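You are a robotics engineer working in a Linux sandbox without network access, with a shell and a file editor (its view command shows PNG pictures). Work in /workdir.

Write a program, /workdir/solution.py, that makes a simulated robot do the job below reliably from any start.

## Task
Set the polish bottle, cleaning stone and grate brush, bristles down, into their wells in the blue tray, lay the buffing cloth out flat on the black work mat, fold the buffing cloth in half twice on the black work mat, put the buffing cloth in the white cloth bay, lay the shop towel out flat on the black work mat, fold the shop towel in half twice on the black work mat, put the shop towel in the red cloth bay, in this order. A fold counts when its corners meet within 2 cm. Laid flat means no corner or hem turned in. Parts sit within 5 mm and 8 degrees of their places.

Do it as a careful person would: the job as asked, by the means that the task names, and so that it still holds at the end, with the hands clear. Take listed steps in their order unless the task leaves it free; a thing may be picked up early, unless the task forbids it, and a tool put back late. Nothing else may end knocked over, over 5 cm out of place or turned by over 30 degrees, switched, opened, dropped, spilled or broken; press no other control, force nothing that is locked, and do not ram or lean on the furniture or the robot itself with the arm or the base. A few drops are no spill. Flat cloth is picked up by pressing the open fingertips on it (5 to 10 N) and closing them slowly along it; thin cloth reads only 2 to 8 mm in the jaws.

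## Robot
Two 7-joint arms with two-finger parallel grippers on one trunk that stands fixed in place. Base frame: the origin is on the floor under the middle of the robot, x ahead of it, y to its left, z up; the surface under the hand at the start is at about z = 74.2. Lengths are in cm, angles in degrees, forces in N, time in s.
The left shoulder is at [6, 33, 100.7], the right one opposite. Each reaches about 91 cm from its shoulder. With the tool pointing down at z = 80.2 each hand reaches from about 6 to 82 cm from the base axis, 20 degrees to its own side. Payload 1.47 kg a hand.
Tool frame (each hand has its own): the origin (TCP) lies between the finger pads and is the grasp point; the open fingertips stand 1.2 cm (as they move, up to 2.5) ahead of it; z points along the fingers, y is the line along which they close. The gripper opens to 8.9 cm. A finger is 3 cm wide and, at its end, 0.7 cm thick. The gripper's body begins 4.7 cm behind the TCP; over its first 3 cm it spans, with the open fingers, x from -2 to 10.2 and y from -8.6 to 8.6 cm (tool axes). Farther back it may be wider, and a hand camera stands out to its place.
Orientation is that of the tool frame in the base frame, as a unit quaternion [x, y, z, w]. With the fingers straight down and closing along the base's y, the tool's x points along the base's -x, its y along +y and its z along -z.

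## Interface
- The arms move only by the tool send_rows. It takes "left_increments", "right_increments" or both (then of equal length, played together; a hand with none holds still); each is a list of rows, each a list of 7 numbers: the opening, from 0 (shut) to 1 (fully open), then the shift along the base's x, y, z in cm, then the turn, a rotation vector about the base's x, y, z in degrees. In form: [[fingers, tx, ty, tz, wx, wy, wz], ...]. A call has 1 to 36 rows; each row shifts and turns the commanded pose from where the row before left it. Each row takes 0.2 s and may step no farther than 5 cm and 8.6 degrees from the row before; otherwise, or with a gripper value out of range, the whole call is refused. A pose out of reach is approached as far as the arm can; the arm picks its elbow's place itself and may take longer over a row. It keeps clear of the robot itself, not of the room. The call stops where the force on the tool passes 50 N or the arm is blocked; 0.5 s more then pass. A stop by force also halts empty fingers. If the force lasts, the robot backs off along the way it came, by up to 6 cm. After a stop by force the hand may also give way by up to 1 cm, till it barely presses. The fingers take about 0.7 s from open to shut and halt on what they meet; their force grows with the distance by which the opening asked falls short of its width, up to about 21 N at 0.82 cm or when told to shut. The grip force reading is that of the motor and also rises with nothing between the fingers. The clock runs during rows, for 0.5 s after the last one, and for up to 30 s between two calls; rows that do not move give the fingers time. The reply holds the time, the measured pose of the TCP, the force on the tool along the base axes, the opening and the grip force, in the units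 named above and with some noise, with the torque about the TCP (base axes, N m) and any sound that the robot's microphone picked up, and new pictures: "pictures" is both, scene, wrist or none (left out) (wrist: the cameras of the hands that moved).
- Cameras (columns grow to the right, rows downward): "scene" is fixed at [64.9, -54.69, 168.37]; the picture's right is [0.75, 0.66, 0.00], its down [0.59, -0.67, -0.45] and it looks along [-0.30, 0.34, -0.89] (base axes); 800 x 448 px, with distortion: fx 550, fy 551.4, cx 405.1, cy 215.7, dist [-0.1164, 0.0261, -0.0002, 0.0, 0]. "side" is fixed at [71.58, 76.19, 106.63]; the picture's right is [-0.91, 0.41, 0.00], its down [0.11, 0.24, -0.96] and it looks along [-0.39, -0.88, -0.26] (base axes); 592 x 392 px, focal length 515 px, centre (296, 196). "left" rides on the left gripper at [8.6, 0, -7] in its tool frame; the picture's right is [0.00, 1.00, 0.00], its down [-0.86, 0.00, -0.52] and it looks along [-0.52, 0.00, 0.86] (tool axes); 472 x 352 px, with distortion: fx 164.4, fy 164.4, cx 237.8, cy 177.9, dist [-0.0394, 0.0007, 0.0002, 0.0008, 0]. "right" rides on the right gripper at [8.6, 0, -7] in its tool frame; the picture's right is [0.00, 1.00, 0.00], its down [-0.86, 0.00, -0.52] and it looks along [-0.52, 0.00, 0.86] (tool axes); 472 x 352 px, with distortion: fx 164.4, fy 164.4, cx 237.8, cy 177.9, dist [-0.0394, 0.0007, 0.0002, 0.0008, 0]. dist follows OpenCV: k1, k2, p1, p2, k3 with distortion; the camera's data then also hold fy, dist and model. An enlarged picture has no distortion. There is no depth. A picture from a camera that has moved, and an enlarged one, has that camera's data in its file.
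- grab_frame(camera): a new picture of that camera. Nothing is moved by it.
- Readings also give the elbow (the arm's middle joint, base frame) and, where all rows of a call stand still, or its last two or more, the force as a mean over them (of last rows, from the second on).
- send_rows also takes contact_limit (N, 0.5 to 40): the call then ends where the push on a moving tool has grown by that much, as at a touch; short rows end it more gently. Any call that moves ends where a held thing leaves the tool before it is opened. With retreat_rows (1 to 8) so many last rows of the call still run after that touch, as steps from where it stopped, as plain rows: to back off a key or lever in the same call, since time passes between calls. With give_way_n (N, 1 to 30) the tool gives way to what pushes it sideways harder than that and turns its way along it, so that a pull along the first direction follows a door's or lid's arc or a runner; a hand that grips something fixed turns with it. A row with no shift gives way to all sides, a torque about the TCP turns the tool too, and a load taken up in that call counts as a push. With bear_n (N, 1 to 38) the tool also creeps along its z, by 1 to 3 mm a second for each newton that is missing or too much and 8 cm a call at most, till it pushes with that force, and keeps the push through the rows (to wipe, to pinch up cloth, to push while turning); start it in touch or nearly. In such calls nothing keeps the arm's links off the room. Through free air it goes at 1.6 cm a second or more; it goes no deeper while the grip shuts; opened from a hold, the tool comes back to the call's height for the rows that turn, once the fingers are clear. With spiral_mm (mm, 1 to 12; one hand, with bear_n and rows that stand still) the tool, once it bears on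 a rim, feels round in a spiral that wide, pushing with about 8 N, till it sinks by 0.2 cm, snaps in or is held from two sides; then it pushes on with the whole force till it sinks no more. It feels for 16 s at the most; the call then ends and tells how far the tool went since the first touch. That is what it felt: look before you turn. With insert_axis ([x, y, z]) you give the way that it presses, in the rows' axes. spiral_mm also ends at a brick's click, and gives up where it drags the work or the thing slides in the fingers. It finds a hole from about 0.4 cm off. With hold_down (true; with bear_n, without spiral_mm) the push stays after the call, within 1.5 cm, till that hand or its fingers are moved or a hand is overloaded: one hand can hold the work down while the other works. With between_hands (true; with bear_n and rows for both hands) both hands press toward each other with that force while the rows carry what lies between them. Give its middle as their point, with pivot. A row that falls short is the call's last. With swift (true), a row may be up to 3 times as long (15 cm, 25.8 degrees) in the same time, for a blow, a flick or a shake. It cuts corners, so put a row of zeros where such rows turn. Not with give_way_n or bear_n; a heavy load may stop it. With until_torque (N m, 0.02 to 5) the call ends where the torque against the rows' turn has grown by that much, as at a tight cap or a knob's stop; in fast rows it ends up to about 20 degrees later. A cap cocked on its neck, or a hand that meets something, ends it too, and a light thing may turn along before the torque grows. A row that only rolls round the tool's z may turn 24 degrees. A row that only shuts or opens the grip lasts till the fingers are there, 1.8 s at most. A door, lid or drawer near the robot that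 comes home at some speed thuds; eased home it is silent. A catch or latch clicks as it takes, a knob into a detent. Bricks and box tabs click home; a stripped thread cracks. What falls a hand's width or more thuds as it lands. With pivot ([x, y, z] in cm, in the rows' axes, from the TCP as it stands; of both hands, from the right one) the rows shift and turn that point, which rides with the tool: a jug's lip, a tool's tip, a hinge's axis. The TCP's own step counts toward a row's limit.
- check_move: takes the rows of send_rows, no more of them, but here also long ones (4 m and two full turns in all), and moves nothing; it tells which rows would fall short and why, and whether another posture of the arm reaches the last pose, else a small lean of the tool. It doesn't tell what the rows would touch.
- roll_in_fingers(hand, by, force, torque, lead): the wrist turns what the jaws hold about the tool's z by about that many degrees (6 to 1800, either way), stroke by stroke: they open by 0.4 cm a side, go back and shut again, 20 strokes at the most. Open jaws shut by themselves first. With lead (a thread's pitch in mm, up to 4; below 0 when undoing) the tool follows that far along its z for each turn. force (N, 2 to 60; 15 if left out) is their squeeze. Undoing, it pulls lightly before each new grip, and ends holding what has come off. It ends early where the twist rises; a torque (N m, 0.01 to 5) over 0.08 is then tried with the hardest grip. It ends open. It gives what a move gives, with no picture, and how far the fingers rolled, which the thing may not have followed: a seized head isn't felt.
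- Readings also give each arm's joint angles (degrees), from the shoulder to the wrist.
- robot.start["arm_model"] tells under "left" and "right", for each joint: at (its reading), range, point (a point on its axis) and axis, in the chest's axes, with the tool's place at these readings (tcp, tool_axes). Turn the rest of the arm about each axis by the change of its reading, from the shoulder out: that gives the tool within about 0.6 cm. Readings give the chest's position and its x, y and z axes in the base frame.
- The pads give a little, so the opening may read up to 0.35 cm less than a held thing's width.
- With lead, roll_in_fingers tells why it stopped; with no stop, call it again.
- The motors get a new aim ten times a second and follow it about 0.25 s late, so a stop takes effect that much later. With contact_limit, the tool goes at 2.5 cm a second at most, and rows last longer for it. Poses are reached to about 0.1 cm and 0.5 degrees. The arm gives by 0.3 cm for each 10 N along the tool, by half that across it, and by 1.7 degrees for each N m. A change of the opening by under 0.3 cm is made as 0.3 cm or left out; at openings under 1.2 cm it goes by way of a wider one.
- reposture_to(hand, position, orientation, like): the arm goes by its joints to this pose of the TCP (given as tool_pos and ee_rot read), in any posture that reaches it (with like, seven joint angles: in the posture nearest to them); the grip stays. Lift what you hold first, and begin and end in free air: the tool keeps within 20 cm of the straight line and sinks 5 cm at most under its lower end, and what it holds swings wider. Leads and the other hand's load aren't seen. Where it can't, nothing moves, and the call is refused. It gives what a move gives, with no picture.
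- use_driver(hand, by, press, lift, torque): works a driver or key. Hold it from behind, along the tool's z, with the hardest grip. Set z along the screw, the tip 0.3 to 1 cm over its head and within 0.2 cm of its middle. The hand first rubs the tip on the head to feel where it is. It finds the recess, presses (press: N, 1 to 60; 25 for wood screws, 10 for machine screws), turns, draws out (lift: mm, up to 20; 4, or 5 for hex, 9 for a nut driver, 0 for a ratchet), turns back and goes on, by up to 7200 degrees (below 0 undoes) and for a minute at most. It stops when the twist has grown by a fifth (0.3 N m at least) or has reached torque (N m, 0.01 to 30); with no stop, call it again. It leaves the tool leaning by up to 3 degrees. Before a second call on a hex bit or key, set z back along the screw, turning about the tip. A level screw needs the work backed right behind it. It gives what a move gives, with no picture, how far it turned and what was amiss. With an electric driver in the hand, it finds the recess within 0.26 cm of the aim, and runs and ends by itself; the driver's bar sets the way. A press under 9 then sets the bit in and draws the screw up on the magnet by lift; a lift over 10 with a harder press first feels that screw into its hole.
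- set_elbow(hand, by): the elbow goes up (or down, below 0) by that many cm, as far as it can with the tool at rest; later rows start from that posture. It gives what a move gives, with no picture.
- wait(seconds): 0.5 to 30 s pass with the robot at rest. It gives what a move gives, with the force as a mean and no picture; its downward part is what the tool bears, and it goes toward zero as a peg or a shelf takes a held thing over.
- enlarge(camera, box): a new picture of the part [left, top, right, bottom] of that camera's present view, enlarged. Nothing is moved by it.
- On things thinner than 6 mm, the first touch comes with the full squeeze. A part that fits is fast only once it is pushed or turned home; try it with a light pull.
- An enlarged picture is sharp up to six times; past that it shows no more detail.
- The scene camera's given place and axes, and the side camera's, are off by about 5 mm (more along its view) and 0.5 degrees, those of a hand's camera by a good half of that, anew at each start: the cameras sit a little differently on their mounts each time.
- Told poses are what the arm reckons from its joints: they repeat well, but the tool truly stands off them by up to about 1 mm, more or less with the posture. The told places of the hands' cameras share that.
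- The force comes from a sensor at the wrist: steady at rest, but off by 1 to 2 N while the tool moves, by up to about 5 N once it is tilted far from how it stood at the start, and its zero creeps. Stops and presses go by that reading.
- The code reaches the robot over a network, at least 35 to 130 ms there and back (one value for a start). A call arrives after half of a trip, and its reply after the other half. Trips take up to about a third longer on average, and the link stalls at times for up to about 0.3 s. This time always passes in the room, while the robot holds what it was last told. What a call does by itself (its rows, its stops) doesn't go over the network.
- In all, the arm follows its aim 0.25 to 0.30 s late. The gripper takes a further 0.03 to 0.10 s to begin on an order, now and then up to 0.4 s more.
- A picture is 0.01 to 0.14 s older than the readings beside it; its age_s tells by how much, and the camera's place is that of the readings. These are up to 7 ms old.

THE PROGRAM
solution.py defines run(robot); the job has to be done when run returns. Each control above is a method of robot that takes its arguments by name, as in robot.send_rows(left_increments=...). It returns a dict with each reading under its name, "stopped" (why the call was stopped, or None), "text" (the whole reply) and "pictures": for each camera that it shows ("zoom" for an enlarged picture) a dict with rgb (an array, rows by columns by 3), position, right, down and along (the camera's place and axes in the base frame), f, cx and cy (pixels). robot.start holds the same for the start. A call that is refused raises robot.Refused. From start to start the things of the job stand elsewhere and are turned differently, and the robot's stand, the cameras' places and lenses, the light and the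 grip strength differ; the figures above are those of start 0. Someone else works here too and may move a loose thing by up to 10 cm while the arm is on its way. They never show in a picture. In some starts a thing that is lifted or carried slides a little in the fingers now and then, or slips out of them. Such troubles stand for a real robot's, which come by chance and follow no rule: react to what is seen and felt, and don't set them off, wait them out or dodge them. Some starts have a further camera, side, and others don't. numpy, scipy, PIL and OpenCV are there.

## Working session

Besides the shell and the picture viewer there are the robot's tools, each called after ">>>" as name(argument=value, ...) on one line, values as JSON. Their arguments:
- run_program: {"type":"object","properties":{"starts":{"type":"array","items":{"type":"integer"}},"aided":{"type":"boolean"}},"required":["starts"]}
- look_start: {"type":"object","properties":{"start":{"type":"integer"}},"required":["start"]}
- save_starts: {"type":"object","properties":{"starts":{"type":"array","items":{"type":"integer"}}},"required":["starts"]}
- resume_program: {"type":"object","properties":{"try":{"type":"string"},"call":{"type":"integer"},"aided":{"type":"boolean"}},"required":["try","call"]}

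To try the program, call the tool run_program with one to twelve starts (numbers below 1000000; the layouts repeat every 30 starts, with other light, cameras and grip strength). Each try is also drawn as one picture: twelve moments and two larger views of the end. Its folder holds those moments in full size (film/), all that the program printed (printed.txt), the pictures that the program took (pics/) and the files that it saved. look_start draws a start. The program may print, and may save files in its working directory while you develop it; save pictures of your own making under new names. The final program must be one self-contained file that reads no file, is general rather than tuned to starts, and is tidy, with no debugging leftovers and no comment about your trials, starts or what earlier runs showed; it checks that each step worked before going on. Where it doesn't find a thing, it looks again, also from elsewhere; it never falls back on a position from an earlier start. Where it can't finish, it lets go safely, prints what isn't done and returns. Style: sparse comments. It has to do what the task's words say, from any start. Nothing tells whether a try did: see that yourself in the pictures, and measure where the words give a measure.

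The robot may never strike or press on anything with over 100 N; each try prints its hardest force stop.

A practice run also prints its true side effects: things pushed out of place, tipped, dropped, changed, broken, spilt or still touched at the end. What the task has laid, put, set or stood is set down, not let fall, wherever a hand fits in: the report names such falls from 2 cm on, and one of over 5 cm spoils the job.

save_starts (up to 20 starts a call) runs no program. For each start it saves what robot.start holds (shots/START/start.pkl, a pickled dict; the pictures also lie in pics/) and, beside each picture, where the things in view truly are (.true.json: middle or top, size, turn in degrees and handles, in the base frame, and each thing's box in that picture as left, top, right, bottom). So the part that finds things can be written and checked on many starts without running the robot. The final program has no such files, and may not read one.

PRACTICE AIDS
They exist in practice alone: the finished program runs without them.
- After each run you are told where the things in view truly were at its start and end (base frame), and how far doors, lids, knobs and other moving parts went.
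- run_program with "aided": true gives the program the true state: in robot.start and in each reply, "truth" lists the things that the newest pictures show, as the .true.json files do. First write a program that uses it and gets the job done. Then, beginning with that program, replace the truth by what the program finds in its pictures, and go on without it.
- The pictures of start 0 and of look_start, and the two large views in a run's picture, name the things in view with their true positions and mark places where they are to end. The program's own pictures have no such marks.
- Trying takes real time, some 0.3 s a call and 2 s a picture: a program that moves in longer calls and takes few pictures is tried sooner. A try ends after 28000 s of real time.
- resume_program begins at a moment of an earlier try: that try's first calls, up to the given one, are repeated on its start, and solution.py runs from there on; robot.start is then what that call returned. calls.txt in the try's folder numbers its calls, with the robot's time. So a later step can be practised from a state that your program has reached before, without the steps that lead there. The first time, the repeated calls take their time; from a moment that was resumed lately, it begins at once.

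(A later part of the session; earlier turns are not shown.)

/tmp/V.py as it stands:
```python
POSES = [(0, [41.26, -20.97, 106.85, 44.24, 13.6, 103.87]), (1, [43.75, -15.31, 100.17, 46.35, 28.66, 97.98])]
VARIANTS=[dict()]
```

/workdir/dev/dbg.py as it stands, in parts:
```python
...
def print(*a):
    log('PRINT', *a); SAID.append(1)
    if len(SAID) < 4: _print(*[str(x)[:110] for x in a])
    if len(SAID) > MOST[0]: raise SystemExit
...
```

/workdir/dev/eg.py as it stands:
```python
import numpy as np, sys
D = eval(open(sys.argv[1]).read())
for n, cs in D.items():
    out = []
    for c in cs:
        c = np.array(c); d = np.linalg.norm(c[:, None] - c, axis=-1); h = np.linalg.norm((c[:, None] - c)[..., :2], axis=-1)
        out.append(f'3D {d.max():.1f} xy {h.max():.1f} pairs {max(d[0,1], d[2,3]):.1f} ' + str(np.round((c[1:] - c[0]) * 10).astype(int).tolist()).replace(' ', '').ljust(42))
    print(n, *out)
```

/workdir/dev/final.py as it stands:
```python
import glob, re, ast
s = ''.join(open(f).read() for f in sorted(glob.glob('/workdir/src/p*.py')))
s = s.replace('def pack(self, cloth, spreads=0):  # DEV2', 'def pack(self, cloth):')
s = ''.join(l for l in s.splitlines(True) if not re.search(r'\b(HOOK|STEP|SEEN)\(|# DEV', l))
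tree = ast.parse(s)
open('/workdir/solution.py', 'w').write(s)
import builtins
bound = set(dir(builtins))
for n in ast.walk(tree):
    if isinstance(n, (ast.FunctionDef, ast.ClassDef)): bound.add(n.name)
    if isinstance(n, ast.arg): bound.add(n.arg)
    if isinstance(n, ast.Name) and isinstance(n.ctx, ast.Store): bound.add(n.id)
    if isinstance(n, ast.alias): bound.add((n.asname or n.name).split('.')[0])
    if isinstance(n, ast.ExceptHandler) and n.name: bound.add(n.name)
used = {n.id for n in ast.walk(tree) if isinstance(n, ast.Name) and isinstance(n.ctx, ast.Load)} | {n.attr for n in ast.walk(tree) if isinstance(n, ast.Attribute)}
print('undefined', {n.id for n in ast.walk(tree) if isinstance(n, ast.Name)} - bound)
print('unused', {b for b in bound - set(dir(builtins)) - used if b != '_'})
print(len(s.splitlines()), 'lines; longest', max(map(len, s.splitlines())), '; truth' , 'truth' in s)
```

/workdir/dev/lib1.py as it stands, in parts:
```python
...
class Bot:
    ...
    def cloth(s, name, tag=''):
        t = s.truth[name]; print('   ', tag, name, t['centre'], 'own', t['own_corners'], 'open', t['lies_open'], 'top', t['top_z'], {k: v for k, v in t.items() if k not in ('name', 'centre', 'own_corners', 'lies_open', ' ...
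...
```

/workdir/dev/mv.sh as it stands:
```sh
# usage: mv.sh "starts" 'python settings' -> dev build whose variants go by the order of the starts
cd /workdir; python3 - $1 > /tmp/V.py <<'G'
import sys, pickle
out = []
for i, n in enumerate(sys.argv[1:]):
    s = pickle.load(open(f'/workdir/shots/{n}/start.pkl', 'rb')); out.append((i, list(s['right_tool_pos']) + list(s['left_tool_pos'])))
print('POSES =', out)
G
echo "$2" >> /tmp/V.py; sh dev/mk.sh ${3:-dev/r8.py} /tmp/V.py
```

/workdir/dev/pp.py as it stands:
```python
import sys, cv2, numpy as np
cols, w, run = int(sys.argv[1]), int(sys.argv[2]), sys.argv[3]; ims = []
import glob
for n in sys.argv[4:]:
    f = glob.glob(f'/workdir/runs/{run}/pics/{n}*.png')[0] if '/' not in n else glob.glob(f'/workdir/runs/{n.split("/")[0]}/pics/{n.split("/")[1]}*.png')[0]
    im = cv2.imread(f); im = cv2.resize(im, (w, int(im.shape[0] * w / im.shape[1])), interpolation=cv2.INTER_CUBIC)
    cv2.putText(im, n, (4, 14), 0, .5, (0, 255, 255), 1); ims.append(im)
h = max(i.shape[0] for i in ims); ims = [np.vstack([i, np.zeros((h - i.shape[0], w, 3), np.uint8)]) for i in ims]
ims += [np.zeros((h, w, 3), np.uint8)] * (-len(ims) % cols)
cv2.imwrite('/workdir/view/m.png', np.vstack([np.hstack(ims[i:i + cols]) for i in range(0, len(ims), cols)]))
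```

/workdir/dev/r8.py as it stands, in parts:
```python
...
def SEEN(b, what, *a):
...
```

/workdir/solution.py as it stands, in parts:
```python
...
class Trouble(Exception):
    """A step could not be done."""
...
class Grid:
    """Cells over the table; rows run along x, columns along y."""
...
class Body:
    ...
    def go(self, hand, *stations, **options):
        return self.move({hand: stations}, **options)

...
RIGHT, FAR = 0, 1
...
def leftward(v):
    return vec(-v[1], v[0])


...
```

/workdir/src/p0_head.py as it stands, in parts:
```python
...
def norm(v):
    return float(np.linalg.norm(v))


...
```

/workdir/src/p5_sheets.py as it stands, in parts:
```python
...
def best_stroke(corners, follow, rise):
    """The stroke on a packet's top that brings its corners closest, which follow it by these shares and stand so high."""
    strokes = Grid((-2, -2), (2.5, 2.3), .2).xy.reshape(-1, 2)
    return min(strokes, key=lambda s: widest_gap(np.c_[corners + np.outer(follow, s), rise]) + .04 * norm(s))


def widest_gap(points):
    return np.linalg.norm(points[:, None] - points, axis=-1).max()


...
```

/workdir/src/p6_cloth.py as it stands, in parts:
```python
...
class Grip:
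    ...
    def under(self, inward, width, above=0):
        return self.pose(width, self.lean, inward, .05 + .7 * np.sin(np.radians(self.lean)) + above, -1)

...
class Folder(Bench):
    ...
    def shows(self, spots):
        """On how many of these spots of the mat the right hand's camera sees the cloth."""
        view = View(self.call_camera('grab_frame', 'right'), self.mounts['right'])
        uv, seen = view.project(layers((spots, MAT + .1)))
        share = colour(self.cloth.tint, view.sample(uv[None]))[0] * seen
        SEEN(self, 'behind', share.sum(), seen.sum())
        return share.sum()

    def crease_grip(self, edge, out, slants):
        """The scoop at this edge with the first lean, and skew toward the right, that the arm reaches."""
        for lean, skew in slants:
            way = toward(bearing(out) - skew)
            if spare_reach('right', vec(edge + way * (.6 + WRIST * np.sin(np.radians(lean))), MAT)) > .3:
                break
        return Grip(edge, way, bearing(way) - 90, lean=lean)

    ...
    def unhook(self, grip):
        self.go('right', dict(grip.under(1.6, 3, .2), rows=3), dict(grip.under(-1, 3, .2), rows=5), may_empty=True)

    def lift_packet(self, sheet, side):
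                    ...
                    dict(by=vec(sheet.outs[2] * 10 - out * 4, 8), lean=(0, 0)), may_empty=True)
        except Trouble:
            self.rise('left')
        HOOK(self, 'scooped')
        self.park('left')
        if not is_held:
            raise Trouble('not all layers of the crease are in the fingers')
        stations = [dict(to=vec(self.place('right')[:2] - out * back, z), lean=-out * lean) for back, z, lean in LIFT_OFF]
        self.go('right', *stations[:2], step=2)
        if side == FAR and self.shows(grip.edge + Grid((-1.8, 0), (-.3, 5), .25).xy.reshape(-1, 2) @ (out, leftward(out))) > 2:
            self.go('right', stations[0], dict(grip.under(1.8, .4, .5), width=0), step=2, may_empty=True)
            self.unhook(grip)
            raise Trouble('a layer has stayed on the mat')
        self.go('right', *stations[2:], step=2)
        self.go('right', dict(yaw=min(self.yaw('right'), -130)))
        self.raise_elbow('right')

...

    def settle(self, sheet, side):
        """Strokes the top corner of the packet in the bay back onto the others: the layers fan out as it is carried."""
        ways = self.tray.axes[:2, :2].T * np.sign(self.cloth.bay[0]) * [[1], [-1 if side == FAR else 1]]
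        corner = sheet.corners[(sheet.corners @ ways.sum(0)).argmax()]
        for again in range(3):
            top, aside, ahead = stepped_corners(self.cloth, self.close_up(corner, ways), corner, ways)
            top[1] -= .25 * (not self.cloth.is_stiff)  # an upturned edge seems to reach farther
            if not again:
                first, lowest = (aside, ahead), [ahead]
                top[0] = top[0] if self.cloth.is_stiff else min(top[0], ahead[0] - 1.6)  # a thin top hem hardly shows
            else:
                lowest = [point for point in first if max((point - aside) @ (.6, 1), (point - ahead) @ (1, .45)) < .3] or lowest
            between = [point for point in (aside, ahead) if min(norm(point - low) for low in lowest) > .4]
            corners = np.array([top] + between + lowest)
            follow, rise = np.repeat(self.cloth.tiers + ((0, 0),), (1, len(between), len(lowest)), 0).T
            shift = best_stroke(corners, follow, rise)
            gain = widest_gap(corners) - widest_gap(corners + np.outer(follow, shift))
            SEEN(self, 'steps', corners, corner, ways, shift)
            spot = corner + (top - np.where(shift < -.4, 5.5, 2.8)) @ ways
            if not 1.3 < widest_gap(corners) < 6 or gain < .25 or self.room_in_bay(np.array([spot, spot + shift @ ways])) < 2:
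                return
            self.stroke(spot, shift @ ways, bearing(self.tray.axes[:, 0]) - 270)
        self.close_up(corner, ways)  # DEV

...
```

```bash
cd /workdir; python3 - <<'E'
import re
for s in range(73,85):
    L=[l.split() for l in open(f'runs/124_start{s}/calls.txt')]
    L=[(int(l[0]),float(l[1]),l[3]) for l in L if l[0].isdigit()]
    out=[]
    for i in range(1,len(L)):
        d=L[i][1]-L[i-1][1]
        # scoop: about 4.2 s after two short bear calls
        if 4.0<d<4.5 and i>3 and L[i-1][1]-L[i-2][1]<1.6 and L[i-2][1]-L[i-3][1]<1.6 and L[i-6][2]=='grab_frame':
            j=i
            while j<len(L) and L[j][2]!='grab_frame': j+=1
            out.append(f'{L[i][0]}:'+','.join(f'{L[k][1]-L[k-1][1]:.1f}' for k in range(i,min(j,i+16))))
    print(s,' | '.join(out))
E
python3 - <<'E'
p='/workdir/src/p6_cloth.py'; s=open(p).read()
old=s[s.index("            between = [point for point in (aside, ahead) if min("):s.index("            SEEN(self, 'steps'")]
new='''            shift, gap, left = self.plan_stroke(top, (aside, ahead), lowest)
            if left > 2.3 and not again:
                shift, gap, left = self.plan_stroke(top, (aside, ahead), [aside])
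'''
s=s.replace(old,new)
s=s.replace("            SEEN(self, 'steps', corners, corner, ways, shift)\n","")
s=s.replace("if not 1.3 < widest_gap(corners) < 6 or gain < .25 or","if not 1.3 < gap < 6 or gap - left < .25 or")
s=s.replace('''    def settle(self, sheet, side):''','''    def plan_stroke(self, top, others, lowest):
        """The best stroke if these corners are the lowest ones, and the widest gap between corners before and after it."""
        between = [point for point in others if min(norm(point - low) for low in lowest) > .4]
        corners = np.array([top] + between + lowest)
        follow, rise = np.repeat(self.cloth.tiers + ((0, 0),), (1, len(between), len(lowest)), 0).T
        shift = best_stroke(corners, follow, rise)
        return shift, widest_gap(corners), widest_gap(corners + np.outer(follow, shift))

    def settle(self, sheet, side):''')
open(p,'w').write(s)
E
sed -n '/def plan_stroke/,/def lay_down/p' src/p6_cloth.py
```

```text
73 
74 206:4.3,1.5,0.8,1.1,1.1,2.7,3.0,2.1 | 351:4.3,0.9,0.8,2.9,2.9,2.0 | 378:4.3,1.5,3.0,3.1,1.9,3.0,0.9,4.3,1.8,6.7,2.6,1.3,1.7
75 164:4.4,1.3,0.8,1.1,1.0,2.7,2.9,1.8 | 311:4.2,1.4,0.8,1.4,1.5,1.4,1.0,2.2,5.6,4.2,1.4,2.4,1.6,3.3,1.8 | 347:4.2,1.4,0.8,1.0,1.6,1.3,1.1,1.3,1.0,4.2,1.4,0.8,1.8,1.1,2.8,3.0
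76 162:4.2,1.6,1.1,1.4,1.6,2.6,2.2,2.0 | 346:4.3,1.4,0.8,1.1,1.0,3.5,2.8,2.0
77 174:4.3,1.3,0.9,1.3,1.1,2.6,3.1,1.8
78 179:4.2,1.4,0.8,0.8,1.5,3.4,2.6,1.9
79 207:4.2,1.5,2.8,3.0,1.9 | 337:4.3,1.4,0.8,1.9,1.0,1.4,1.0,1.3,1.1,3.3,3.0,2.0
80 329:4.3,0.9,0.9,3.5,3.1,1.9
81 164:4.3,1.6,2.8,1.9,2.0
82 170:4.2,1.3,0.7,0.8,0.9,2.6,2.9,1.8
83 163:4.3,1.4,0.8,0.8,1.1,2.6,2.7,1.8 | 318:4.2,1.4,0.8,2.3,1.0,3.4,2.6,2.0
84 166:4.2,1.3,2.8,2.0,2.6 | 328:4.2,1.4,2.8,2.6,1.9
    def plan_stroke(self, top, others, lowest):
        """The best stroke if these corners are the lowest ones, and the widest gap between corners before and after it."""
        between = [point for point in others if min(norm(point - low) for low in lowest) > .4]
        corners = np.array([top] + between + lowest)
        follow, rise = np.repeat(self.cloth.tiers + ((0, 0),), (1, len(between), len(lowest)), 0).T
        shift = best_stroke(corners, follow, rise)
        return shift, widest_gap(corners), widest_gap(corners + np.outer(follow, shift))

    def settle(self, sheet, side):
        """Strokes the top corner of the packet in the bay back onto the others: the layers fan out as it is carried."""
        ways = self.tray.axes[:2, :2].T * np.sign(self.cloth.bay[0]) * [[1], [-1 if side == FAR else 1]]
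        corner = sheet.corners[(sheet.corners @ ways.sum(0)).argmax()]
        for again in range(3):
            top, aside, ahead = stepped_corners(self.cloth, self.close_up(corner, ways), corner, ways)
            top[1] -= .25 * (not self.cloth.is_stiff)  # an upturned edge seems to reach farther
            if not again:
                first, lowest = (aside, ahead), [ahead]
                top[0] = top[0] if self.cloth.is_stiff else min(top[0], ahead[0] - 1.6)  # a thin top hem hardly shows
            else:
                lowest = [point for point in first if max((point - aside) @ (.6, 1), (point - ahead) @ (1, .45)) < .3] or lowest
            shift, gap, left = self.plan_stroke(top, (aside, ahead), lowest)
            if left > 2.3 and not again:
                shift, gap, left = self.plan_stroke(top, (aside, ahead), [aside])
            spot = corner + (top - np.where(shift < -.4, 5.5, 2.8)) @ ways
            if not 1.3 < gap < 6 or gap - left < .25 or self.room_in_bay(np.array([spot, spot + shift @ ways])) < 2:
                return
            self.stroke(spot, shift @ ways, bearing(self.tray.axes[:, 0]) - 270)
        self.close_up(corner, ways)  # DEV

    def lay_down(self):
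```

```bash
cd /workdir; python3 - <<'E'
p='/workdir/src/p6_cloth.py'; s=open(p).read()
old=s[s.index("            if not again:\n                first, lowest"):s.index("            spot = corner + (top - np.where(shift < -.4, 5.5, 2.8))")]
new='''            if not again:
                first, lowest = [aside, ahead], [ahead]
                top[0] = top[0] if self.cloth.is_stiff else min(top[0], ahead[0] - 1.6)  # a thin top hem hardly shows
                if self.plan_stroke(top, first, lowest)[2] > 2.3:
                    first = lowest = [aside]
            else:
                lowest = [point for point in first if max((point - aside) @ (.6, 1), (point - ahead) @ (1, .45)) < .3] or lowest
            shift, gap, left = self.plan_stroke(top, (aside, ahead), lowest)
'''
s=s.replace(old,new)
old=s[s.index("        self.go('right', *stations[:2], step=2)\n        if side == FAR and"):s.index("        self.go('right', *stations[2:], step=2)")]
new='''        for k, station in enumerate(stations[:2]):
            self.go('right', station, step=2)
            if side == FAR and (k or self.cloth.is_stiff) and self.layer_stays(grip.edge, out, k > 0):
                self.go('right', *stations[:k], dict(grip.under(1.8, .4, .5), width=0), step=2, may_empty=True)
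                self.unhook(grip)
                raise Trouble('a layer has stayed on the mat')
'''
s=s.replace(old,new)
s=s.replace('''    def crease_grip(self''','''    def layer_stays(self, edge, out, is_high):
        """Whether cloth still lies where the lifted crease was. While that is low, only the spot right under the hand is bared."""
        strip = Grid((-1.8, 0), (-.3, 5), .25) if is_high else Grid((-1.6, 0), (-.6, 2.5), .25)
        spots = edge + strip.xy.reshape(-1, 2) @ (out, leftward(out))
        return self.shows(spots) > (2 if is_high else .85 * len(spots))

    def crease_grip(self''')
open(p,'w').write(s)
E
sh dev/mv.sh "0" "VARIANTS=[dict()]" >/dev/null; time timeout 50 python3 dev/mock.py 2>&1 | tail -8; python3 dev/final.py; sed -n '/def layer_stays/,/def crease_grip/p;/stations = \[dict(to=vec(self.place(.right.)\[:2\] - out/,/def carry_packet/p' solution.py
```

```text
take ('right', array([46.  ,  0.79, 77.  ]), -49.81302119403992, np.float64(3.8000000000000083), array([0., 0.]))
take ('right', array([45.69,  0.4 , 81.25]), -150.0, np.float64(2.9), array([-24.25, -14.  ]))
take ('right', array([46.61,  1.3 , 81.25]), -139.8130211940399, np.float64(2.9000000000000012), array([-21.39, -18.07]))
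take ('right', array([46.  ,  0.79, 84.3 ]), -49.81302119403989, np.float64(2.9000000000000004), array([0., 0.]))
take ('right', array([46.  ,  0.79, 84.3 ]), 40.18697880596008, np.float64(2.900000000000002), array([0., 0.]))
take ('right', array([46.  ,  0.79, 84.3 ]), -229.81302119403992, np.float64(2.900000000000002), array([0., 0.]))
take ('right', array([ 47.5, -14.4,  78.4]), -242.0, np.float64(3.1))
calls [574]
undefined set()
unused {'run'}
1702 lines; longest 170 ; truth False
    def layer_stays(self, edge, out, is_high):
        """Whether cloth still lies where the lifted crease was. While that is low, only the spot right under the hand is bared."""
        strip = Grid((-1.8, 0), (-.3, 5), .25) if is_high else Grid((-1.6, 0), (-.6, 2.5), .25)
        spots = edge + strip.xy.reshape(-1, 2) @ (out, leftward(out))
        return self.shows(spots) > (2 if is_high else .85 * len(spots))

    def crease_grip(self, edge, out, slants):
        stations = [dict(to=vec(self.place('right')[:2] - out * back, z), lean=-out * lean) for back, z, lean in LIFT_OFF]
        for k, station in enumerate(stations[:2]):
            self.go('right', station, step=2)
            if side == FAR and (k or self.cloth.is_stiff) and self.layer_stays(grip.edge, out, k > 0):
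                self.go('right', *stations[:k], dict(grip.under(1.8, .4, .5), width=0), step=2, may_empty=True)
                self.unhook(grip)
                raise Trouble('a layer has stayed on the mat')
        self.go('right', *stations[2:], step=2)
        self.go('right', dict(yaw=min(self.yaw('right'), -130)))
        self.raise_elbow('right')

    def carry_packet(self, place, yaw):
real	0m1.741s
user	0m1.784s
sys	0m0.100s
```

>>> run_program(starts=[85,86,87,88,89,90,91,92,93,94,95,96])

```text
start 85: the program ran to its end; ended at 657 s after 382 calls; force stops 1, the hardest at 50 N; side effects: none; picture: runs/125_start85/film.png
truly, at the start (base frame, cm): polish bottle middle [65.7, 0.3, 80.1], turned -38.0 degrees; cleaning stone middle [46.4, -8.0, 76.3], turned -36.0 degrees; grate brush middle [61.6, -13.2, 76.1], turned -60.0 degrees; buffing cloth middle [47.0, 32.6, 74.6], its own corners [[36.5, 46.2, 74.1], [38.3, 19.6, 74.1], [56.9, 19.1, 74.1], [56.5, 45.3, 74.1]], 62% lying open; black work mat top [55.6, -1.1, 74.2], turned -90.0 degrees; white cloth bay top [46.6, -35.3, 74.3], turned -90.0 degrees; shop towel middle [72.1, 36.2, 74.9], its own corners [[63.5, 48.8, 74.1], [61.0, 22.6, 74.2], [83.1, 24.6, 74.1], [81.7, 50.3, 74.1]], 61% lying open; red cloth bay top [64.6, -35.3, 74.3], turned -90.0 degrees
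truly, at the end (base frame, cm): polish bottle middle [43.0, -22.4, 80.3], turned -39.0 degrees; cleaning stone middle [51.6, -22.5, 76.5], turned -90.0 degrees; grate brush middle [65.1, -22.6, 76.3], turned -90.0 degrees; buffing cloth middle [46.5, -35.1, 74.9], its own corners [[39.1, -29.5, 74.5], [39.9, -29.3, 75.8], [39.0, -28.8, 75.1], [40.2, -28.9, 74.7]], 26% lying open; black work mat top [55.6, -1.1, 74.2], turned -90.0 degrees; white cloth bay top [46.6, -35.3, 74.3], turned -90.0 degrees; shop towel middle [64.8, -35.4, 75.0], its own corners [[71.6, -41.2, 74.5], [71.1, -41.6, 75.0], [71.4, -42.8, 74.6], [70.9, -42.6, 74.5]], 28% lying open; red cloth bay top [64.6, -35.4, 74.3], turned -90.0 degrees; care kit tray middle [55.7, -32.1, 75.5], turned -90.0 degrees

start 86: the program ran to its end; ended at 634 s after 351 calls; force stops 0; side effects: none; picture: runs/125_start86/film.png
truly, at the start (base frame, cm): polish bottle middle [43.4, -9.6, 80.1], turned 159.0 degrees; cleaning stone middle [39.0, -1.4, 76.3], turned -54.0 degrees; grate brush middle [51.3, 2.6, 76.1], turned -150.0 degrees; buffing cloth middle [29.6, 38.1, 74.6], its own corners [[18.9, 51.5, 74.1], [20.8, 25.2, 74.1], [39.6, 24.6, 74.1], [39.2, 50.8, 74.1]], 63% lying open; black work mat top [40.6, -1.1, 74.2], turned -90.0 degrees; white cloth bay top [31.6, -35.3, 74.3], turned -90.0 degrees; shop towel middle [57.1, 36.4, 74.8], its own corners [[51.2, 50.4, 74.1], [43.6, 25.3, 74.2], [65.5, 22.8, 74.1], [69.2, 48.4, 74.1]], 61% lying open; red cloth bay top [49.6, -35.3, 74.3], turned -90.0 degrees; care kit tray middle [40.6, -32.1, 75.5], turned -90.0 degrees; polish carton middle [80.2, 44.1, 80.5], turned -88.0 degrees
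truly, at the end (base frame, cm): polish bottle middle [27.9, -22.6, 80.3], turned 159.0 degrees; cleaning stone middle [36.6, -22.6, 76.5], turned -90.0 degrees; grate brush middle [50.2, -22.6, 76.3], turned -90.0 degrees; buffing cloth middle [31.2, -34.3, 74.9], its own corners [[23.6, -29.3, 74.5], [23.9, -29.0, 76.0], [23.0, -29.3, 74.6], [24.4, -28.7, 74.7]], 27% lying open; black work mat top [40.6, -1.1, 74.2], turned -90.0 degrees; white cloth bay top [31.7, -35.3, 74.3], turned -90.0 degrees; shop towel middle [51.4, -37.7, 75.1], its own corners [[57.5, -43.2, 74.5], [56.9, -44.1, 74.9], [56.8, -43.9, 74.6], [55.4, -44.3, 74.7]], 24% lying open; red cloth bay top [49.7, -35.4, 74.3], turned -90.0 degrees; care kit tray middle [40.7, -32.1, 75.5], turned -90.0 degrees; polish carton middle [80.2, 44.1, 80.5], turned -88.0 degrees
Not done: the shop towel is at its bay, but does not lie in it as a neat packet.

start 87: the program ran to its end; ended at 641 s after 345 calls; force stops 0; side effects: none; picture: runs/125_start87/film.png
truly, at the start (base frame, cm): polish bottle middle [44.6, -11.8, 80.1], turned -96.0 degrees; cleaning stone middle [37.0, -12.2, 76.3], turned -107.0 degrees; grate brush middle [40.7, 0.7, 76.1], turned -146.0 degrees; buffing cloth middle [29.5, 26.1, 74.5], its own corners [[19.1, 39.7, 74.1], [20.4, 13.4, 74.1], [39.2, 12.5, 74.1], [39.4, 38.6, 74.1]], 62% lying open; black work mat top [40.6, -6.1, 74.2], turned -90.0 degrees; white cloth bay top [31.6, -40.3, 74.3], turned -90.0 degrees; shop towel middle [54.7, 31.3, 74.8], its own corners [[46.1, 43.9, 74.1], [43.7, 17.8, 74.2], [65.6, 19.6, 74.1], [64.3, 45.4, 74.1]], 61% lying open; red cloth bay top [49.6, -40.3, 74.3], turned -90.0 degrees; care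 kit tray middle [40.6, -37.1, 75.5], turned -90.0 degrees
truly, at the end (base frame, cm): polish bottle middle [28.0, -27.6, 80.3], turned -96.0 degrees; cleaning stone middle [36.7, -27.6, 76.5], turned -90.0 degrees; grate brush middle [50.2, -27.5, 76.3], turned -90.0 degrees; buffing cloth middle [31.5, -39.1, 74.9], its own corners [[24.4, -32.7, 74.5], [24.9, -33.7, 76.3], [23.4, -34.5, 75.1], [25.6, -32.4, 74.9]], 26% lying open; black work mat top [40.6, -6.1, 74.2], turned -90.0 degrees; white cloth bay top [31.7, -40.4, 74.3], turned -90.0 degrees; shop towel middle [50.3, -40.4, 75.0], its own corners [[57.4, -45.7, 74.5], [57.5, -45.7, 75.0], [58.0, -46.8, 74.5], [56.8, -46.0, 74.7]], 26% lying open; red cloth bay top [49.7, -40.3, 74.3], turned -90.0 degrees; care kit tray middle [40.7, -37.1, 75.5], turned -90.0 degrees; polish carton middle [80.2, 39.1, 80.5], turned -88.0 degrees

start 88: the program ran to its end; ended at 686 s after 368 calls; force stops 0; side effects: none; picture: runs/125_start88/film.png
truly, at the start (base frame, cm): polish bottle middle [55.1, -21.6, 80.1], turned -42.0 degrees; cleaning stone middle [63.4, -9.0, 76.3], turned 173.0 degrees; grate brush middle [44.8, -14.5, 76.1], turned 79.0 degrees; buffing cloth middle [39.5, 22.6, 74.6], its own corners [[29.0, 35.9, 74.1], [30.5, 9.8, 74.1], [49.3, 8.9, 74.1], [49.3, 35.1, 74.1]], 62% lying open; black work mat top [50.6, -11.1, 74.2], turned -90.0 degrees; white cloth bay top [41.6, -45.3, 74.3], turned -90.0 degrees; shop towel middle [67.2, 22.5, 74.8], its own corners [[64.6, 37.5, 74.1], [51.6, 14.6, 74.2], [72.5, 7.3, 74.1], [81.8, 31.4, 74.1]], 61% lying open; red cloth bay top [59.6, -45.3, 74.3], turned -90.0 degrees; care kit tray middle [50.6, -42.1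, 75.5], turned -90.0 degrees
truly, at the end (base frame, cm): polish bottle middle [37.7, -32.4, 80.3], turned -42.0 degrees; cleaning stone middle [46.5, -32.5, 76.5], turned 90.0 degrees; grate brush middle [60.0, -32.6, 76.3], turned 89.0 degrees; buffing cloth middle [41.2, -44.0, 74.9], its own corners [[33.9, -38.1, 74.6], [35.2, -39.8, 75.2], [34.3, -37.3, 75.2], [35.0, -38.2, 74.6]], 26% lying open; black work mat top [50.6, -11.1, 74.2], turned -90.0 degrees; white cloth bay top [41.3, -45.3, 74.3], turned -90.0 degrees; shop towel middle [59.5, -44.2, 75.0], its own corners [[66.6, -49.9, 74.5], [67.0, -50.1, 74.8], [67.1, -49.5, 74.6], [66.2, -50.2, 74.6]], 26% lying open; red cloth bay top [59.3, -45.4, 74.3], turned -90.0 degrees; care kit tray middle [50.4, -42.2, 75.5], turned -90.0 degrees

start 89: the program ran to its end; ended at 631 s after 341 calls; force stops 0; side effects: none; picture: runs/125_start89/film.png
truly, at the start (base frame, cm): polish bottle middle [38.7, -22.7, 80.1], turned -27.0 degrees; cleaning stone middle [52.2, -14.4, 76.3], turned -17.0 degrees; grate brush middle [32.1, -10.2, 76.1], turned -111.0 degrees; buffing cloth middle [30.4, 24.4, 74.6], its own corners [[19.2, 37.3, 74.1], [21.7, 11.5, 74.1], [40.7, 11.2, 74.1], [39.7, 37.3, 74.1]], 62% lying open; black work mat top [40.6, -11.1, 74.2], turned -90.0 degrees; white cloth bay top [31.6, -45.3, 74.3], turned -90.0 degrees; shop towel middle [55.7, 26.7, 74.8], its own corners [[46.0, 38.4, 74.1], [46.0, 12.2, 74.2], [67.8, 16.2, 74.1], [63.9, 41.6, 74.1]], 61% lying open; red cloth bay top [49.6, -45.3, 74.3], turned -90.0 degrees; care kit tray middle [40.6, -42.1, 75.5], turned -90.0 degrees
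truly, at the end (base frame, cm): polish bottle middle [27.5, -32.5, 80.3], turned -28.0 degrees; cleaning stone middle [36.2, -32.6, 76.5], turned -91.0 degrees; grate brush middle [49.8, -32.7, 76.3], turned -90.0 degrees; buffing cloth middle [30.3, -44.0, 74.9], its own corners [[24.5, -37.9, 74.5], [23.0, -37.7, 76.0], [22.7, -36.9, 75.0], [25.1, -37.2, 74.6]], 29% lying open; black work mat top [40.6, -11.1, 74.2], turned -90.0 degrees; white cloth bay top [31.2, -45.3, 74.3], turned -90.0 degrees; shop towel middle [49.7, -46.0, 74.9], its own corners [[57.1, -52.1, 74.5], [56.8, -51.9, 75.1], [56.3, -52.7, 74.7], [56.4, -52.3, 74.6]], 27% lying open; red cloth bay top [49.2, -45.4, 74.3], turned -90.0 degrees; care kit tray middle [40.2, -42.2, 75.5], turned -90.0 degrees; polish carton middle [80.2, 34.1, 80.5], turned -88.0 degrees

start 90: the program ran to its end; ended at 748 s after 418 calls; force stops 0; side effects: none; picture: runs/125_start90/film.png
truly, at the start (base frame, cm): polish bottle middle [46.0, -0.5, 80.1], turned 168.0 degrees; cleaning stone middle [33.0, -6.5, 76.3], turned -17.0 degrees; grate brush middle [51.1, -21.3, 76.1], turned -60.0 degrees; buffing cloth middle [29.9, 26.3, 74.5], its own corners [[19.6, 39.8, 74.1], [20.8, 13.5, 74.1], [39.4, 12.4, 74.1], [40.0, 38.9, 74.1]], 64% lying open; black work mat top [40.6, -11.1, 74.2], turned -90.0 degrees; white cloth bay top [31.6, -45.3, 74.3], turned -90.0 degrees; shop towel middle [59.6, 26.7, 74.9], its own corners [[54.1, 40.9, 74.1], [45.8, 15.9, 74.2], [67.5, 12.9, 74.1], [72.2, 38.2, 74.1]], 61% lying open; red cloth bay top [49.6, -45.3, 74.3], turned -90.0 degrees; care kit tray middle [40.6, -42.1, 75.5], turned -90.0 degrees
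truly, at the end (base frame, cm): polish bottle middle [28.0, -32.6, 80.3], turned 168.0 degrees; cleaning stone middle [36.5, -32.6, 76.5], turned -90.0 degrees; grate brush middle [50.2, -32.6, 76.3], turned -90.0 degrees; buffing cloth middle [30.5, -44.2, 74.9], its own corners [[24.3, -38.6, 74.6], [23.9, -38.1, 76.2], [22.9, -36.7, 74.6], [24.8, -37.3, 74.8]], 29% lying open; black work mat top [40.6, -11.1, 74.2], turned -90.0 degrees; white cloth bay top [31.7, -45.3, 74.3], turned -90.0 degrees; shop towel middle [49.5, -44.2, 74.9], its own corners [[55.3, -37.6, 74.5], [55.3, -37.5, 75.2], [56.2, -37.8, 74.8], [56.1, -36.5, 75.6]], 27% lying open; red cloth bay top [49.7, -45.3, 74.3], turned -90.0 degrees; care kit tray middle [40.7, -42.1, 75.5], turned -90.0 degrees; polish carton middle [80.2, 34.1, 80.5], turned -88.0 degrees
shop towel: not all layers of the crease are in the fingers

start 91: the program ran to its end; ended at 616 s after 347 calls; force stops 0; side effects: none; picture: runs/125_start91/film.png
truly, at the start (base frame, cm): polish bottle middle [43.7, 3.0, 80.1], turned -26.0 degrees; cleaning stone middle [37.0, -5.3, 76.3], turned 163.0 degrees; grate brush middle [52.6, -4.1, 76.1], turned 173.0 degrees; buffing cloth middle [30.0, 30.7, 74.5], its own corners [[19.8, 44.4, 74.1], [20.4, 18.2, 74.1], [39.2, 16.7, 74.1], [40.4, 42.9, 74.1]], 64% lying open; black work mat top [40.6, -1.1, 74.2], turned -90.0 degrees; white cloth bay top [31.6, -35.3, 74.3], turned -90.0 degrees; shop towel middle [53.9, 38.5, 74.8], its own corners [[45.8, 51.4, 74.1], [42.3, 25.4, 74.1], [64.4, 26.4, 74.1], [64.1, 52.2, 74.1]], 61% lying open; red cloth bay top [49.6, -35.3, 74.3], turned -90.0 degrees; care kit tray middle [40.6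, -32.1, 75.5], turned -90.0 degrees
truly, at the end (base frame, cm): polish bottle middle [28.0, -22.5, 80.3], turned -26.0 degrees; cleaning stone middle [36.5, -22.5, 76.5], turned 90.0 degrees; grate brush middle [50.1, -22.5, 76.3], turned 90.0 degrees; buffing cloth middle [31.6, -34.9, 74.9], its own corners [[24.3, -29.0, 74.5], [24.2, -29.5, 75.9], [24.8, -28.2, 75.5], [25.1, -28.9, 74.6]], 27% lying open; black work mat top [40.6, -1.1, 74.2], turned -90.0 degrees; white cloth bay top [31.6, -35.3, 74.3], turned -90.0 degrees; shop towel middle [50.4, -35.3, 74.9], its own corners [[56.9, -41.6, 74.5], [56.9, -41.9, 74.9], [56.7, -42.7, 74.6], [56.1, -42.2, 74.6]], 28% lying open; red cloth bay top [49.6, -35.4, 74.3], turned -90.0 degrees; care kit tray middle [40.6, -32.1, 75.5], turned -90.0 degrees; polish carton middle [80.2, 44.1, 80.5], turned -88.0 degrees

start 92: the program ran to its end; ended at 650 s after 365 calls; force stops 0; side effects: none; picture: runs/125_start92/film.png
truly, at the start (base frame, cm): polish bottle middle [43.4, 13.4, 80.1], turned 151.0 degrees; cleaning stone middle [55.3, 2.2, 76.3], turned -63.0 degrees; grate brush middle [44.3, -4.5, 76.1], turned -144.0 degrees; buffing cloth middle [35.1, 41.8, 74.6], its own corners [[25.0, 55.5, 74.1], [25.4, 29.5, 74.1], [44.5, 28.0, 74.1], [45.3, 54.0, 74.1]], 62% lying open; black work mat top [45.6, 3.9, 74.2], turned -90.0 degrees; white cloth bay top [36.6, -30.3, 74.3], turned -90.0 degrees; shop towel middle [65.0, 41.6, 74.8], its own corners [[55.4, 53.5, 74.1], [55.0, 27.3, 74.2], [76.9, 30.8, 74.1], [73.5, 56.4, 74.1]], 61% lying open; red cloth bay top [54.6, -30.3, 74.3], turned -90.0 degrees; care kit tray middle [45.6, -27.1, 75.5], turned -90.0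 degrees
truly, at the end (base frame, cm): polish bottle middle [32.8, -17.5, 80.3], turned 151.0 degrees; cleaning stone middle [41.4, -17.5, 76.5], turned -90.0 degrees; grate brush middle [55.1, -17.6, 76.3], turned -90.0 degrees; buffing cloth middle [36.1, -30.5, 74.9], its own corners [[28.6, -24.9, 74.5], [28.4, -26.0, 75.9], [28.0, -25.2, 75.3], [29.4, -24.7, 74.7]], 27% lying open; black work mat top [45.6, 3.9, 74.2], turned -90.0 degrees; white cloth bay top [36.5, -30.3, 74.3], turned -90.0 degrees; shop towel middle [55.3, -30.4, 74.9], its own corners [[62.7, -36.1, 74.5], [62.6, -35.8, 75.0], [62.2, -36.5, 74.8], [62.4, -36.6, 74.6]], 27% lying open; red cloth bay top [54.5, -30.4, 74.3], turned -90.0 degrees; care kit tray middle [45.5, -27.2, 75.5], turned -90.0 degrees

start 93: the program ran to its end; ended at 680 s after 394 calls; force stops 0; side effects: none; picture: runs/125_start93/film.png
truly, at the start (base frame, cm): polish bottle middle [64.3, -3.0, 80.1], turned 178.0 degrees; cleaning stone middle [56.7, 7.2, 76.3], turned 52.0 degrees; grate brush middle [49.4, -6.0, 76.1], turned 103.0 degrees; buffing cloth middle [47.0, 32.6, 74.6], its own corners [[36.5, 46.2, 74.1], [38.3, 19.6, 74.1], [56.9, 19.1, 74.1], [56.5, 45.3, 74.1]], 62% lying open; black work mat top [55.6, -1.1, 74.2], turned -90.0 degrees; white cloth bay top [46.6, -35.3, 74.3], turned -90.0 degrees; shop towel middle [73.2, 37.6, 74.8], its own corners [[62.5, 48.4, 74.1], [64.8, 22.3, 74.1], [86.0, 28.1, 74.1], [80.1, 53.2, 74.1]], 61% lying open; red cloth bay top [64.6, -35.3, 74.3], turned -90.0 degrees; care kit tray middle [55.6, -32.1, 75.5], turned -90.0 degrees
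truly, at the end (base frame, cm): polish bottle middle [42.9, -22.4, 80.3], turned 178.0 degrees; cleaning stone middle [51.5, -22.5, 76.5], turned 90.0 degrees; grate brush middle [65.4, -22.6, 76.4], turned 90.0 degrees; buffing cloth middle [46.1, -35.1, 75.0], its own corners [[38.8, -29.7, 74.6], [38.2, -30.4, 75.8], [37.9, -29.5, 75.6], [39.7, -29.7, 74.7]], 26% lying open; black work mat top [55.6, -1.1, 74.2], turned -90.0 degrees; white cloth bay top [46.6, -35.3, 74.3], turned -90.0 degrees; shop towel middle [64.2, -34.6, 75.1], its own corners [[71.5, -41.0, 74.5], [71.8, -39.6, 75.2], [71.4, -39.9, 74.6], [70.2, -41.3, 75.1]], 26% lying open; red cloth bay top [64.6, -35.4, 74.3], turned -90.0 degrees; care kit tray middle [55.6, -32.1, 75.5], turned -90.0 degrees

start 94: the program ran to its end; ended at 723 s after 390 calls; force stops 0; side effects: none; picture: runs/125_start94/film.png
truly, at the start (base frame, cm): polish bottle middle [56.8, -22.2, 80.1], turned -102.0 degrees; cleaning stone middle [62.2, -15.7, 76.3], turned 70.0 degrees; grate brush middle [44.0, -12.4, 76.1], turned -144.0 degrees; buffing cloth middle [40.4, 25.0, 74.6], its own corners [[29.4, 38.0, 74.1], [31.9, 11.9, 74.1], [50.7, 11.8, 74.1], [49.8, 37.8, 74.1]], 62% lying open; black work mat top [50.6, -11.1, 74.2], turned -90.0 degrees; white cloth bay top [41.6, -45.3, 74.3], turned -90.0 degrees; shop towel middle [66.2, 22.2, 74.8], its own corners [[58.3, 35.3, 74.1], [54.2, 9.5, 74.2], [76.5, 10.0, 74.1], [76.7, 35.6, 74.1]], 61% lying open; red cloth bay top [59.6, -45.3, 74.3], turned -90.0 degrees; care kit tray middle [50.6, -42.1, 75.5], turned -90.0 degrees
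truly, at the end (base frame, cm): polish bottle middle [37.7, -32.4, 80.3], turned -103.0 degrees; cleaning stone middle [46.5, -32.5, 76.5], turned 90.0 degrees; grate brush middle [60.0, -32.5, 76.3], turned -90.0 degrees; buffing cloth middle [40.9, -43.7, 75.0], its own corners [[34.8, -37.1, 74.5], [34.3, -38.0, 76.4], [35.7, -36.6, 74.8], [34.5, -37.2, 75.4]], 27% lying open; black work mat top [50.6, -11.1, 74.2], turned -90.0 degrees; white cloth bay top [41.4, -45.3, 74.3], turned -90.0 degrees; shop towel middle [59.9, -45.6, 75.0], its own corners [[66.4, -38.6, 74.5], [66.2, -38.9, 75.0], [66.3, -38.4, 74.6], [67.2, -40.3, 75.2]], 27% lying open; red cloth bay top [59.4, -45.4, 74.3], turned -90.0 degrees; care kit tray middle [50.4, -42.1, 75.5], turned -90.0 degrees
shop towel: not all layers of the crease are in the fingers

start 95: the program ran to its end; ended at 655 s after 368 calls; force stops 0; side effects: none; picture: runs/125_start95/film.png
truly, at the start (base frame, cm): polish bottle middle [43.4, 4.6, 80.1], turned 37.0 degrees; cleaning stone middle [28.2, -13.1, 76.3], turned -147.0 degrees; grate brush middle [45.6, -7.5, 76.1], turned 125.0 degrees; buffing cloth middle [30.2, 28.8, 74.6], its own corners [[19.6, 42.2, 74.1], [21.3, 15.9, 74.1], [40.1, 15.3, 74.1], [39.9, 41.4, 74.1]], 63% lying open; black work mat top [40.6, -6.1, 74.2], turned -90.0 degrees; white cloth bay top [31.6, -40.3, 74.3], turned -90.0 degrees; shop towel middle [58.7, 27.5, 74.8], its own corners [[49.0, 39.3, 74.1], [48.8, 13.2, 74.1], [70.7, 16.9, 74.1], [67.1, 42.4, 74.1]], 60% lying open; red cloth bay top [49.6, -40.3, 74.3], turned -90.0 degrees; care kit tray middle [40.6, -37.1, 75.5], turned -90.0 degrees
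truly, at the end (base frame, cm): polish bottle middle [28.0, -27.5, 80.3], turned 37.0 degrees; cleaning stone middle [36.5, -27.5, 76.5], turned 90.0 degrees; grate brush middle [50.1, -27.5, 76.3], turned 90.0 degrees; buffing cloth middle [31.7, -39.3, 74.9], its own corners [[23.7, -34.1, 74.5], [24.2, -34.1, 75.9], [24.1, -33.7, 75.4], [25.0, -33.6, 74.8]], 27% lying open; black work mat top [40.6, -6.1, 74.2], turned -90.0 degrees; white cloth bay top [31.7, -40.3, 74.3], turned -90.0 degrees; shop towel middle [49.0, -39.5, 75.1], its own corners [[58.4, -43.2, 76.4], [53.3, -47.2, 74.5], [54.8, -46.0, 74.9], [54.9, -46.5, 74.7]], 29% lying open; red cloth bay top [49.7, -40.3, 74.3], turned -90.0 degrees; care kit tray middle [40.7, -37.1, 75.5], turned -90.0 degrees; polish carton middle [80.2, 39.1, 80.5], turned -88.0 degrees
Not done: the shop towel is at its bay, but does not lie in it as a neat packet.

start 96: the program ran to its end; ended at 627 s after 356 calls; force stops 0; side effects: none; picture: runs/125_start96/film.png
truly, at the start (base frame, cm): polish bottle middle [50.9, -1.6, 80.1], turned -151.0 degrees; cleaning stone middle [47.1, -19.4, 76.3], turned -10.0 degrees; grate brush middle [39.1, -3.9, 76.1], turned 59.0 degrees; buffing cloth middle [29.2, 23.2, 74.6], its own corners [[18.3, 36.4, 74.1], [20.6, 10.1, 74.1], [39.4, 9.9, 74.1], [38.6, 36.0, 74.1]], 63% lying open; black work mat top [40.6, -11.1, 74.2], turned -90.0 degrees; white cloth bay top [31.6, -45.3, 74.3], turned -90.0 degrees; shop towel middle [55.6, 21.7, 74.9], its own corners [[47.1, 34.4, 74.1], [44.2, 8.4, 74.1], [66.5, 10.0, 74.1], [65.4, 35.6, 74.1]], 61% lying open; red cloth bay top [49.6, -45.3, 74.3], turned -90.0 degrees; care kit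 tray middle [40.6, -42.1, 75.5], turned -90.0 degrees
truly, at the end (base frame, cm): polish bottle middle [27.6, -32.4, 80.3], turned -151.0 degrees; cleaning stone middle [36.2, -32.5, 76.5], turned -90.0 degrees; grate brush middle [49.8, -32.6, 76.3], turned 90.0 degrees; buffing cloth middle [31.0, -45.4, 75.0], its own corners [[23.7, -38.6, 74.5], [24.7, -40.1, 76.2], [23.0, -40.4, 75.4], [24.9, -38.7, 75.1]], 27% lying open; black work mat top [40.6, -11.1, 74.2], turned -90.0 degrees; white cloth bay top [31.2, -45.3, 74.3], turned -90.0 degrees; shop towel middle [50.5, -44.8, 75.0], its own corners [[57.9, -50.5, 75.9], [57.7, -50.4, 75.9], [57.1, -50.9, 74.7], [55.3, -52.1, 74.9]], 27% lying open; red cloth bay top [49.2, -45.4, 74.3], turned -90.0 degrees; care kit tray middle [40.2, -42.1, 75.5], turned -90.0 degrees; polish carton middle [80.2, 34.1, 80.5], turned -88.0 degrees; gas valve middle [39.0, 76.1, 77.1], turned -90.0 degrees; gas valve middle [46.2, 76.1, 77.1], turned -90.0 degrees
```

```bash
cd /workdir; cp solution.py dev/final_125.py; cp src/p6_cloth.py dev/p6_125.py; cat > dev/e125.txt <<'E'
{85:([[39.1,-29.5,74.5],[39.9,-29.3,75.8],[39.0,-28.8,75.1],[40.2,-28.9,74.7]],[[71.6,-41.2,74.5],[71.1,-41.6,75.0],[71.4,-42.8,74.6],[70.9,-42.6,74.5]]),
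86:([[23.6,-29.3,74.5],[23.9,-29.0,76.0],[23.0,-29.3,74.6],[24.4,-28.7,74.7]],[[57.5,-43.2,74.5],[56.9,-44.1,74.9],[56.8,-43.9,74.6],[55.4,-44.3,74.7]]),
87:([[24.4,-32.7,74.5],[24.9,-33.7,76.3],[23.4,-34.5,75.1],[25.6,-32.4,74.9]],[[57.4,-45.7,74.5],[57.5,-45.7,75.0],[58.0,-46.8,74.5],[56.8,-46.0,74.7]]),
88:([[33.9,-38.1,74.6],[35.2,-39.8,75.2],[34.3,-37.3,75.2],[35.0,-38.2,74.6]],[[66.6,-49.9,74.5],[67.0,-50.1,74.8],[67.1,-49.5,74.6],[66.2,-50.2,74.6]]),
89:([[24.5,-37.9,74.5],[23.0,-37.7,76.0],[22.7,-36.9,75.0],[25.1,-37.2,74.6]],[[57.1,-52.1,74.5],[56.8,-51.9,75.1],[56.3,-52.7,74.7],[56.4,-52.3,74.6]]),
90:([[24.3,-38.6,74.6],[23.9,-38.1,76.2],[22.9,-36.7,74.6],[24.8,-37.3,74.8]],[[55.3,-37.6,74.5],[55.3,-37.5,75.2],[56.2,-37.8,74.8],[56.1,-36.5,75.6]]),
91:([[24.3,-29.0,74.5],[24.2,-29.5,75.9],[24.8,-28.2,75.5],[25.1,-28.9,74.6]],[[56.9,-41.6,74.5],[56.9,-41.9,74.9],[56.7,-42.7,74.6],[56.1,-42.2,74.6]]),
92:([[28.6,-24.9,74.5],[28.4,-26.0,75.9],[28.0,-25.2,75.3],[29.4,-24.7,74.7]],[[62.7,-36.1,74.5],[62.6,-35.8,75.0],[62.2,-36.5,74.8],[62.4,-36.6,74.6]]),
93:([[38.8,-29.7,74.6],[38.2,-30.4,75.8],[37.9,-29.5,75.6],[39.7,-29.7,74.7]],[[71.5,-41.0,74.5],[71.8,-39.6,75.2],[71.4,-39.9,74.6],[70.2,-41.3,75.1]]),
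94:([[34.8,-37.1,74.5],[34.3,-38.0,76.4],[35.7,-36.6,74.8],[34.5,-37.2,75.4]],[[66.4,-38.6,74.5],[66.2,-38.9,75.0],[66.3,-38.4,74.6],[67.2,-40.3,75.2]]),
95:([[23.7,-34.1,74.5],[24.2,-34.1,75.9],[24.1,-33.7,75.4],[25.0,-33.6,74.8]],[[58.4,-43.2,76.4],[53.3,-47.2,74.5],[54.8,-46.0,74.9],[54.9,-46.5,74.7]]),
96:([[23.7,-38.6,74.5],[24.7,-40.1,76.2],[23.0,-40.4,75.4],[24.9,-38.7,75.1]],[[57.9,-50.5,75.9],[57.7,-50.4,75.9],[57.1,-50.9,74.7],[55.3,-52.1,74.9]])}
E
python3 dev/eg.py dev/e125.txt; for s in 86 95 96; do P=$(ls runs/125_start$s/pics | grep png | cut -d_ -f1 | tail -16 | tr '\n' ' '); python3 dev/pp.py 6 315 125_start$s $P; cp view/m.png view/m$s.png; done; python3 - <<'E'
import cv2,numpy as np
cv2.imwrite('/workdir/view/m.png',np.vstack([cv2.imread(f'/workdir/view/m{s}.png') for s in (86,95,96)]))
E
```

```text
85 3D 1.5 xy 1.3 pairs 1.5 [[8,2,13],[-1,7,6],[11,6,2]]               3D 1.6 xy 1.6 pairs 0.8 [[-5,-4,5],[-2,-16,1],[-7,-14,0]]         
86 3D 1.7 xy 1.5 pairs 1.6 [[3,3,15],[-6,0,1],[8,6,2]]                3D 2.4 xy 2.4 pairs 1.5 [[-6,-9,4],[-7,-7,1],[-21,-11,2]]         
87 3D 3.0 xy 3.0 pairs 3.0 [[5,-10,18],[-10,-18,6],[12,3,4]]          3D 1.5 xy 1.4 pairs 1.5 [[1,0,5],[6,-11,0],[-6,-3,2]]             
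88 3D 2.7 xy 2.7 pairs 2.2 [[13,-17,6],[4,8,6],[11,-1,0]]             3D 1.1 xy 1.1 pairs 1.1 [[4,-2,3],[5,4,1],[-4,-3,1]]              
89 3D 2.6 xy 2.4 pairs 2.5 [[-15,2,15],[-18,10,5],[6,7,1]]            3D 1.0 xy 1.0 pairs 0.7 [[-3,2,6],[-8,-6,2],[-7,-2,1]]            
90 3D 2.4 xy 2.4 pairs 2.0 [[-4,5,16],[-14,19,0],[5,13,2]]            3D 1.7 xy 1.4 pairs 1.5 [[0,1,7],[9,-2,3],[8,11,11]]              
91 3D 1.7 xy 1.4 pairs 1.5 [[-1,-5,14],[5,8,10],[8,1,1]]              3D 1.1 xy 1.1 pairs 0.8 [[0,-3,4],[-2,-11,1],[-8,-6,1]]           
92 3D 2.0 xy 1.6 pairs 1.8 [[-2,-11,14],[-6,-3,8],[8,2,2]]            3D 0.9 xy 0.8 pairs 0.6 [[-1,3,5],[-5,-4,3],[-3,-5,1]]            
93 3D 2.0 xy 1.8 pairs 2.0 [[-6,-7,12],[-9,2,10],[9,0,1]]             3D 2.3 xy 2.3 pairs 1.9 [[3,14,7],[-1,11,1],[-13,-3,6]]           
94 3D 2.5 xy 2.0 pairs 2.2 [[-5,-9,19],[9,5,3],[-3,-1,9]]             3D 2.2 xy 2.1 pairs 2.2 [[-2,-3,5],[-1,2,1],[8,-17,7]]            
95 3D 1.5 xy 1.4 pairs 1.5 [[5,0,14],[4,4,9],[13,5,3]]                3D 6.8 xy 6.5 pairs 6.8 [[-51,-40,-19],[-36,-28,-15],[-35,-33,-17]]
96 3D 2.6 xy 2.5 pairs 2.6 [[10,-15,17],[-7,-18,9],[12,-1,6]]         3D 3.2 xy 3.1 pairs 2.2 [[-2,1,0],[-8,-4,-12],[-26,-16,-10]]      
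```

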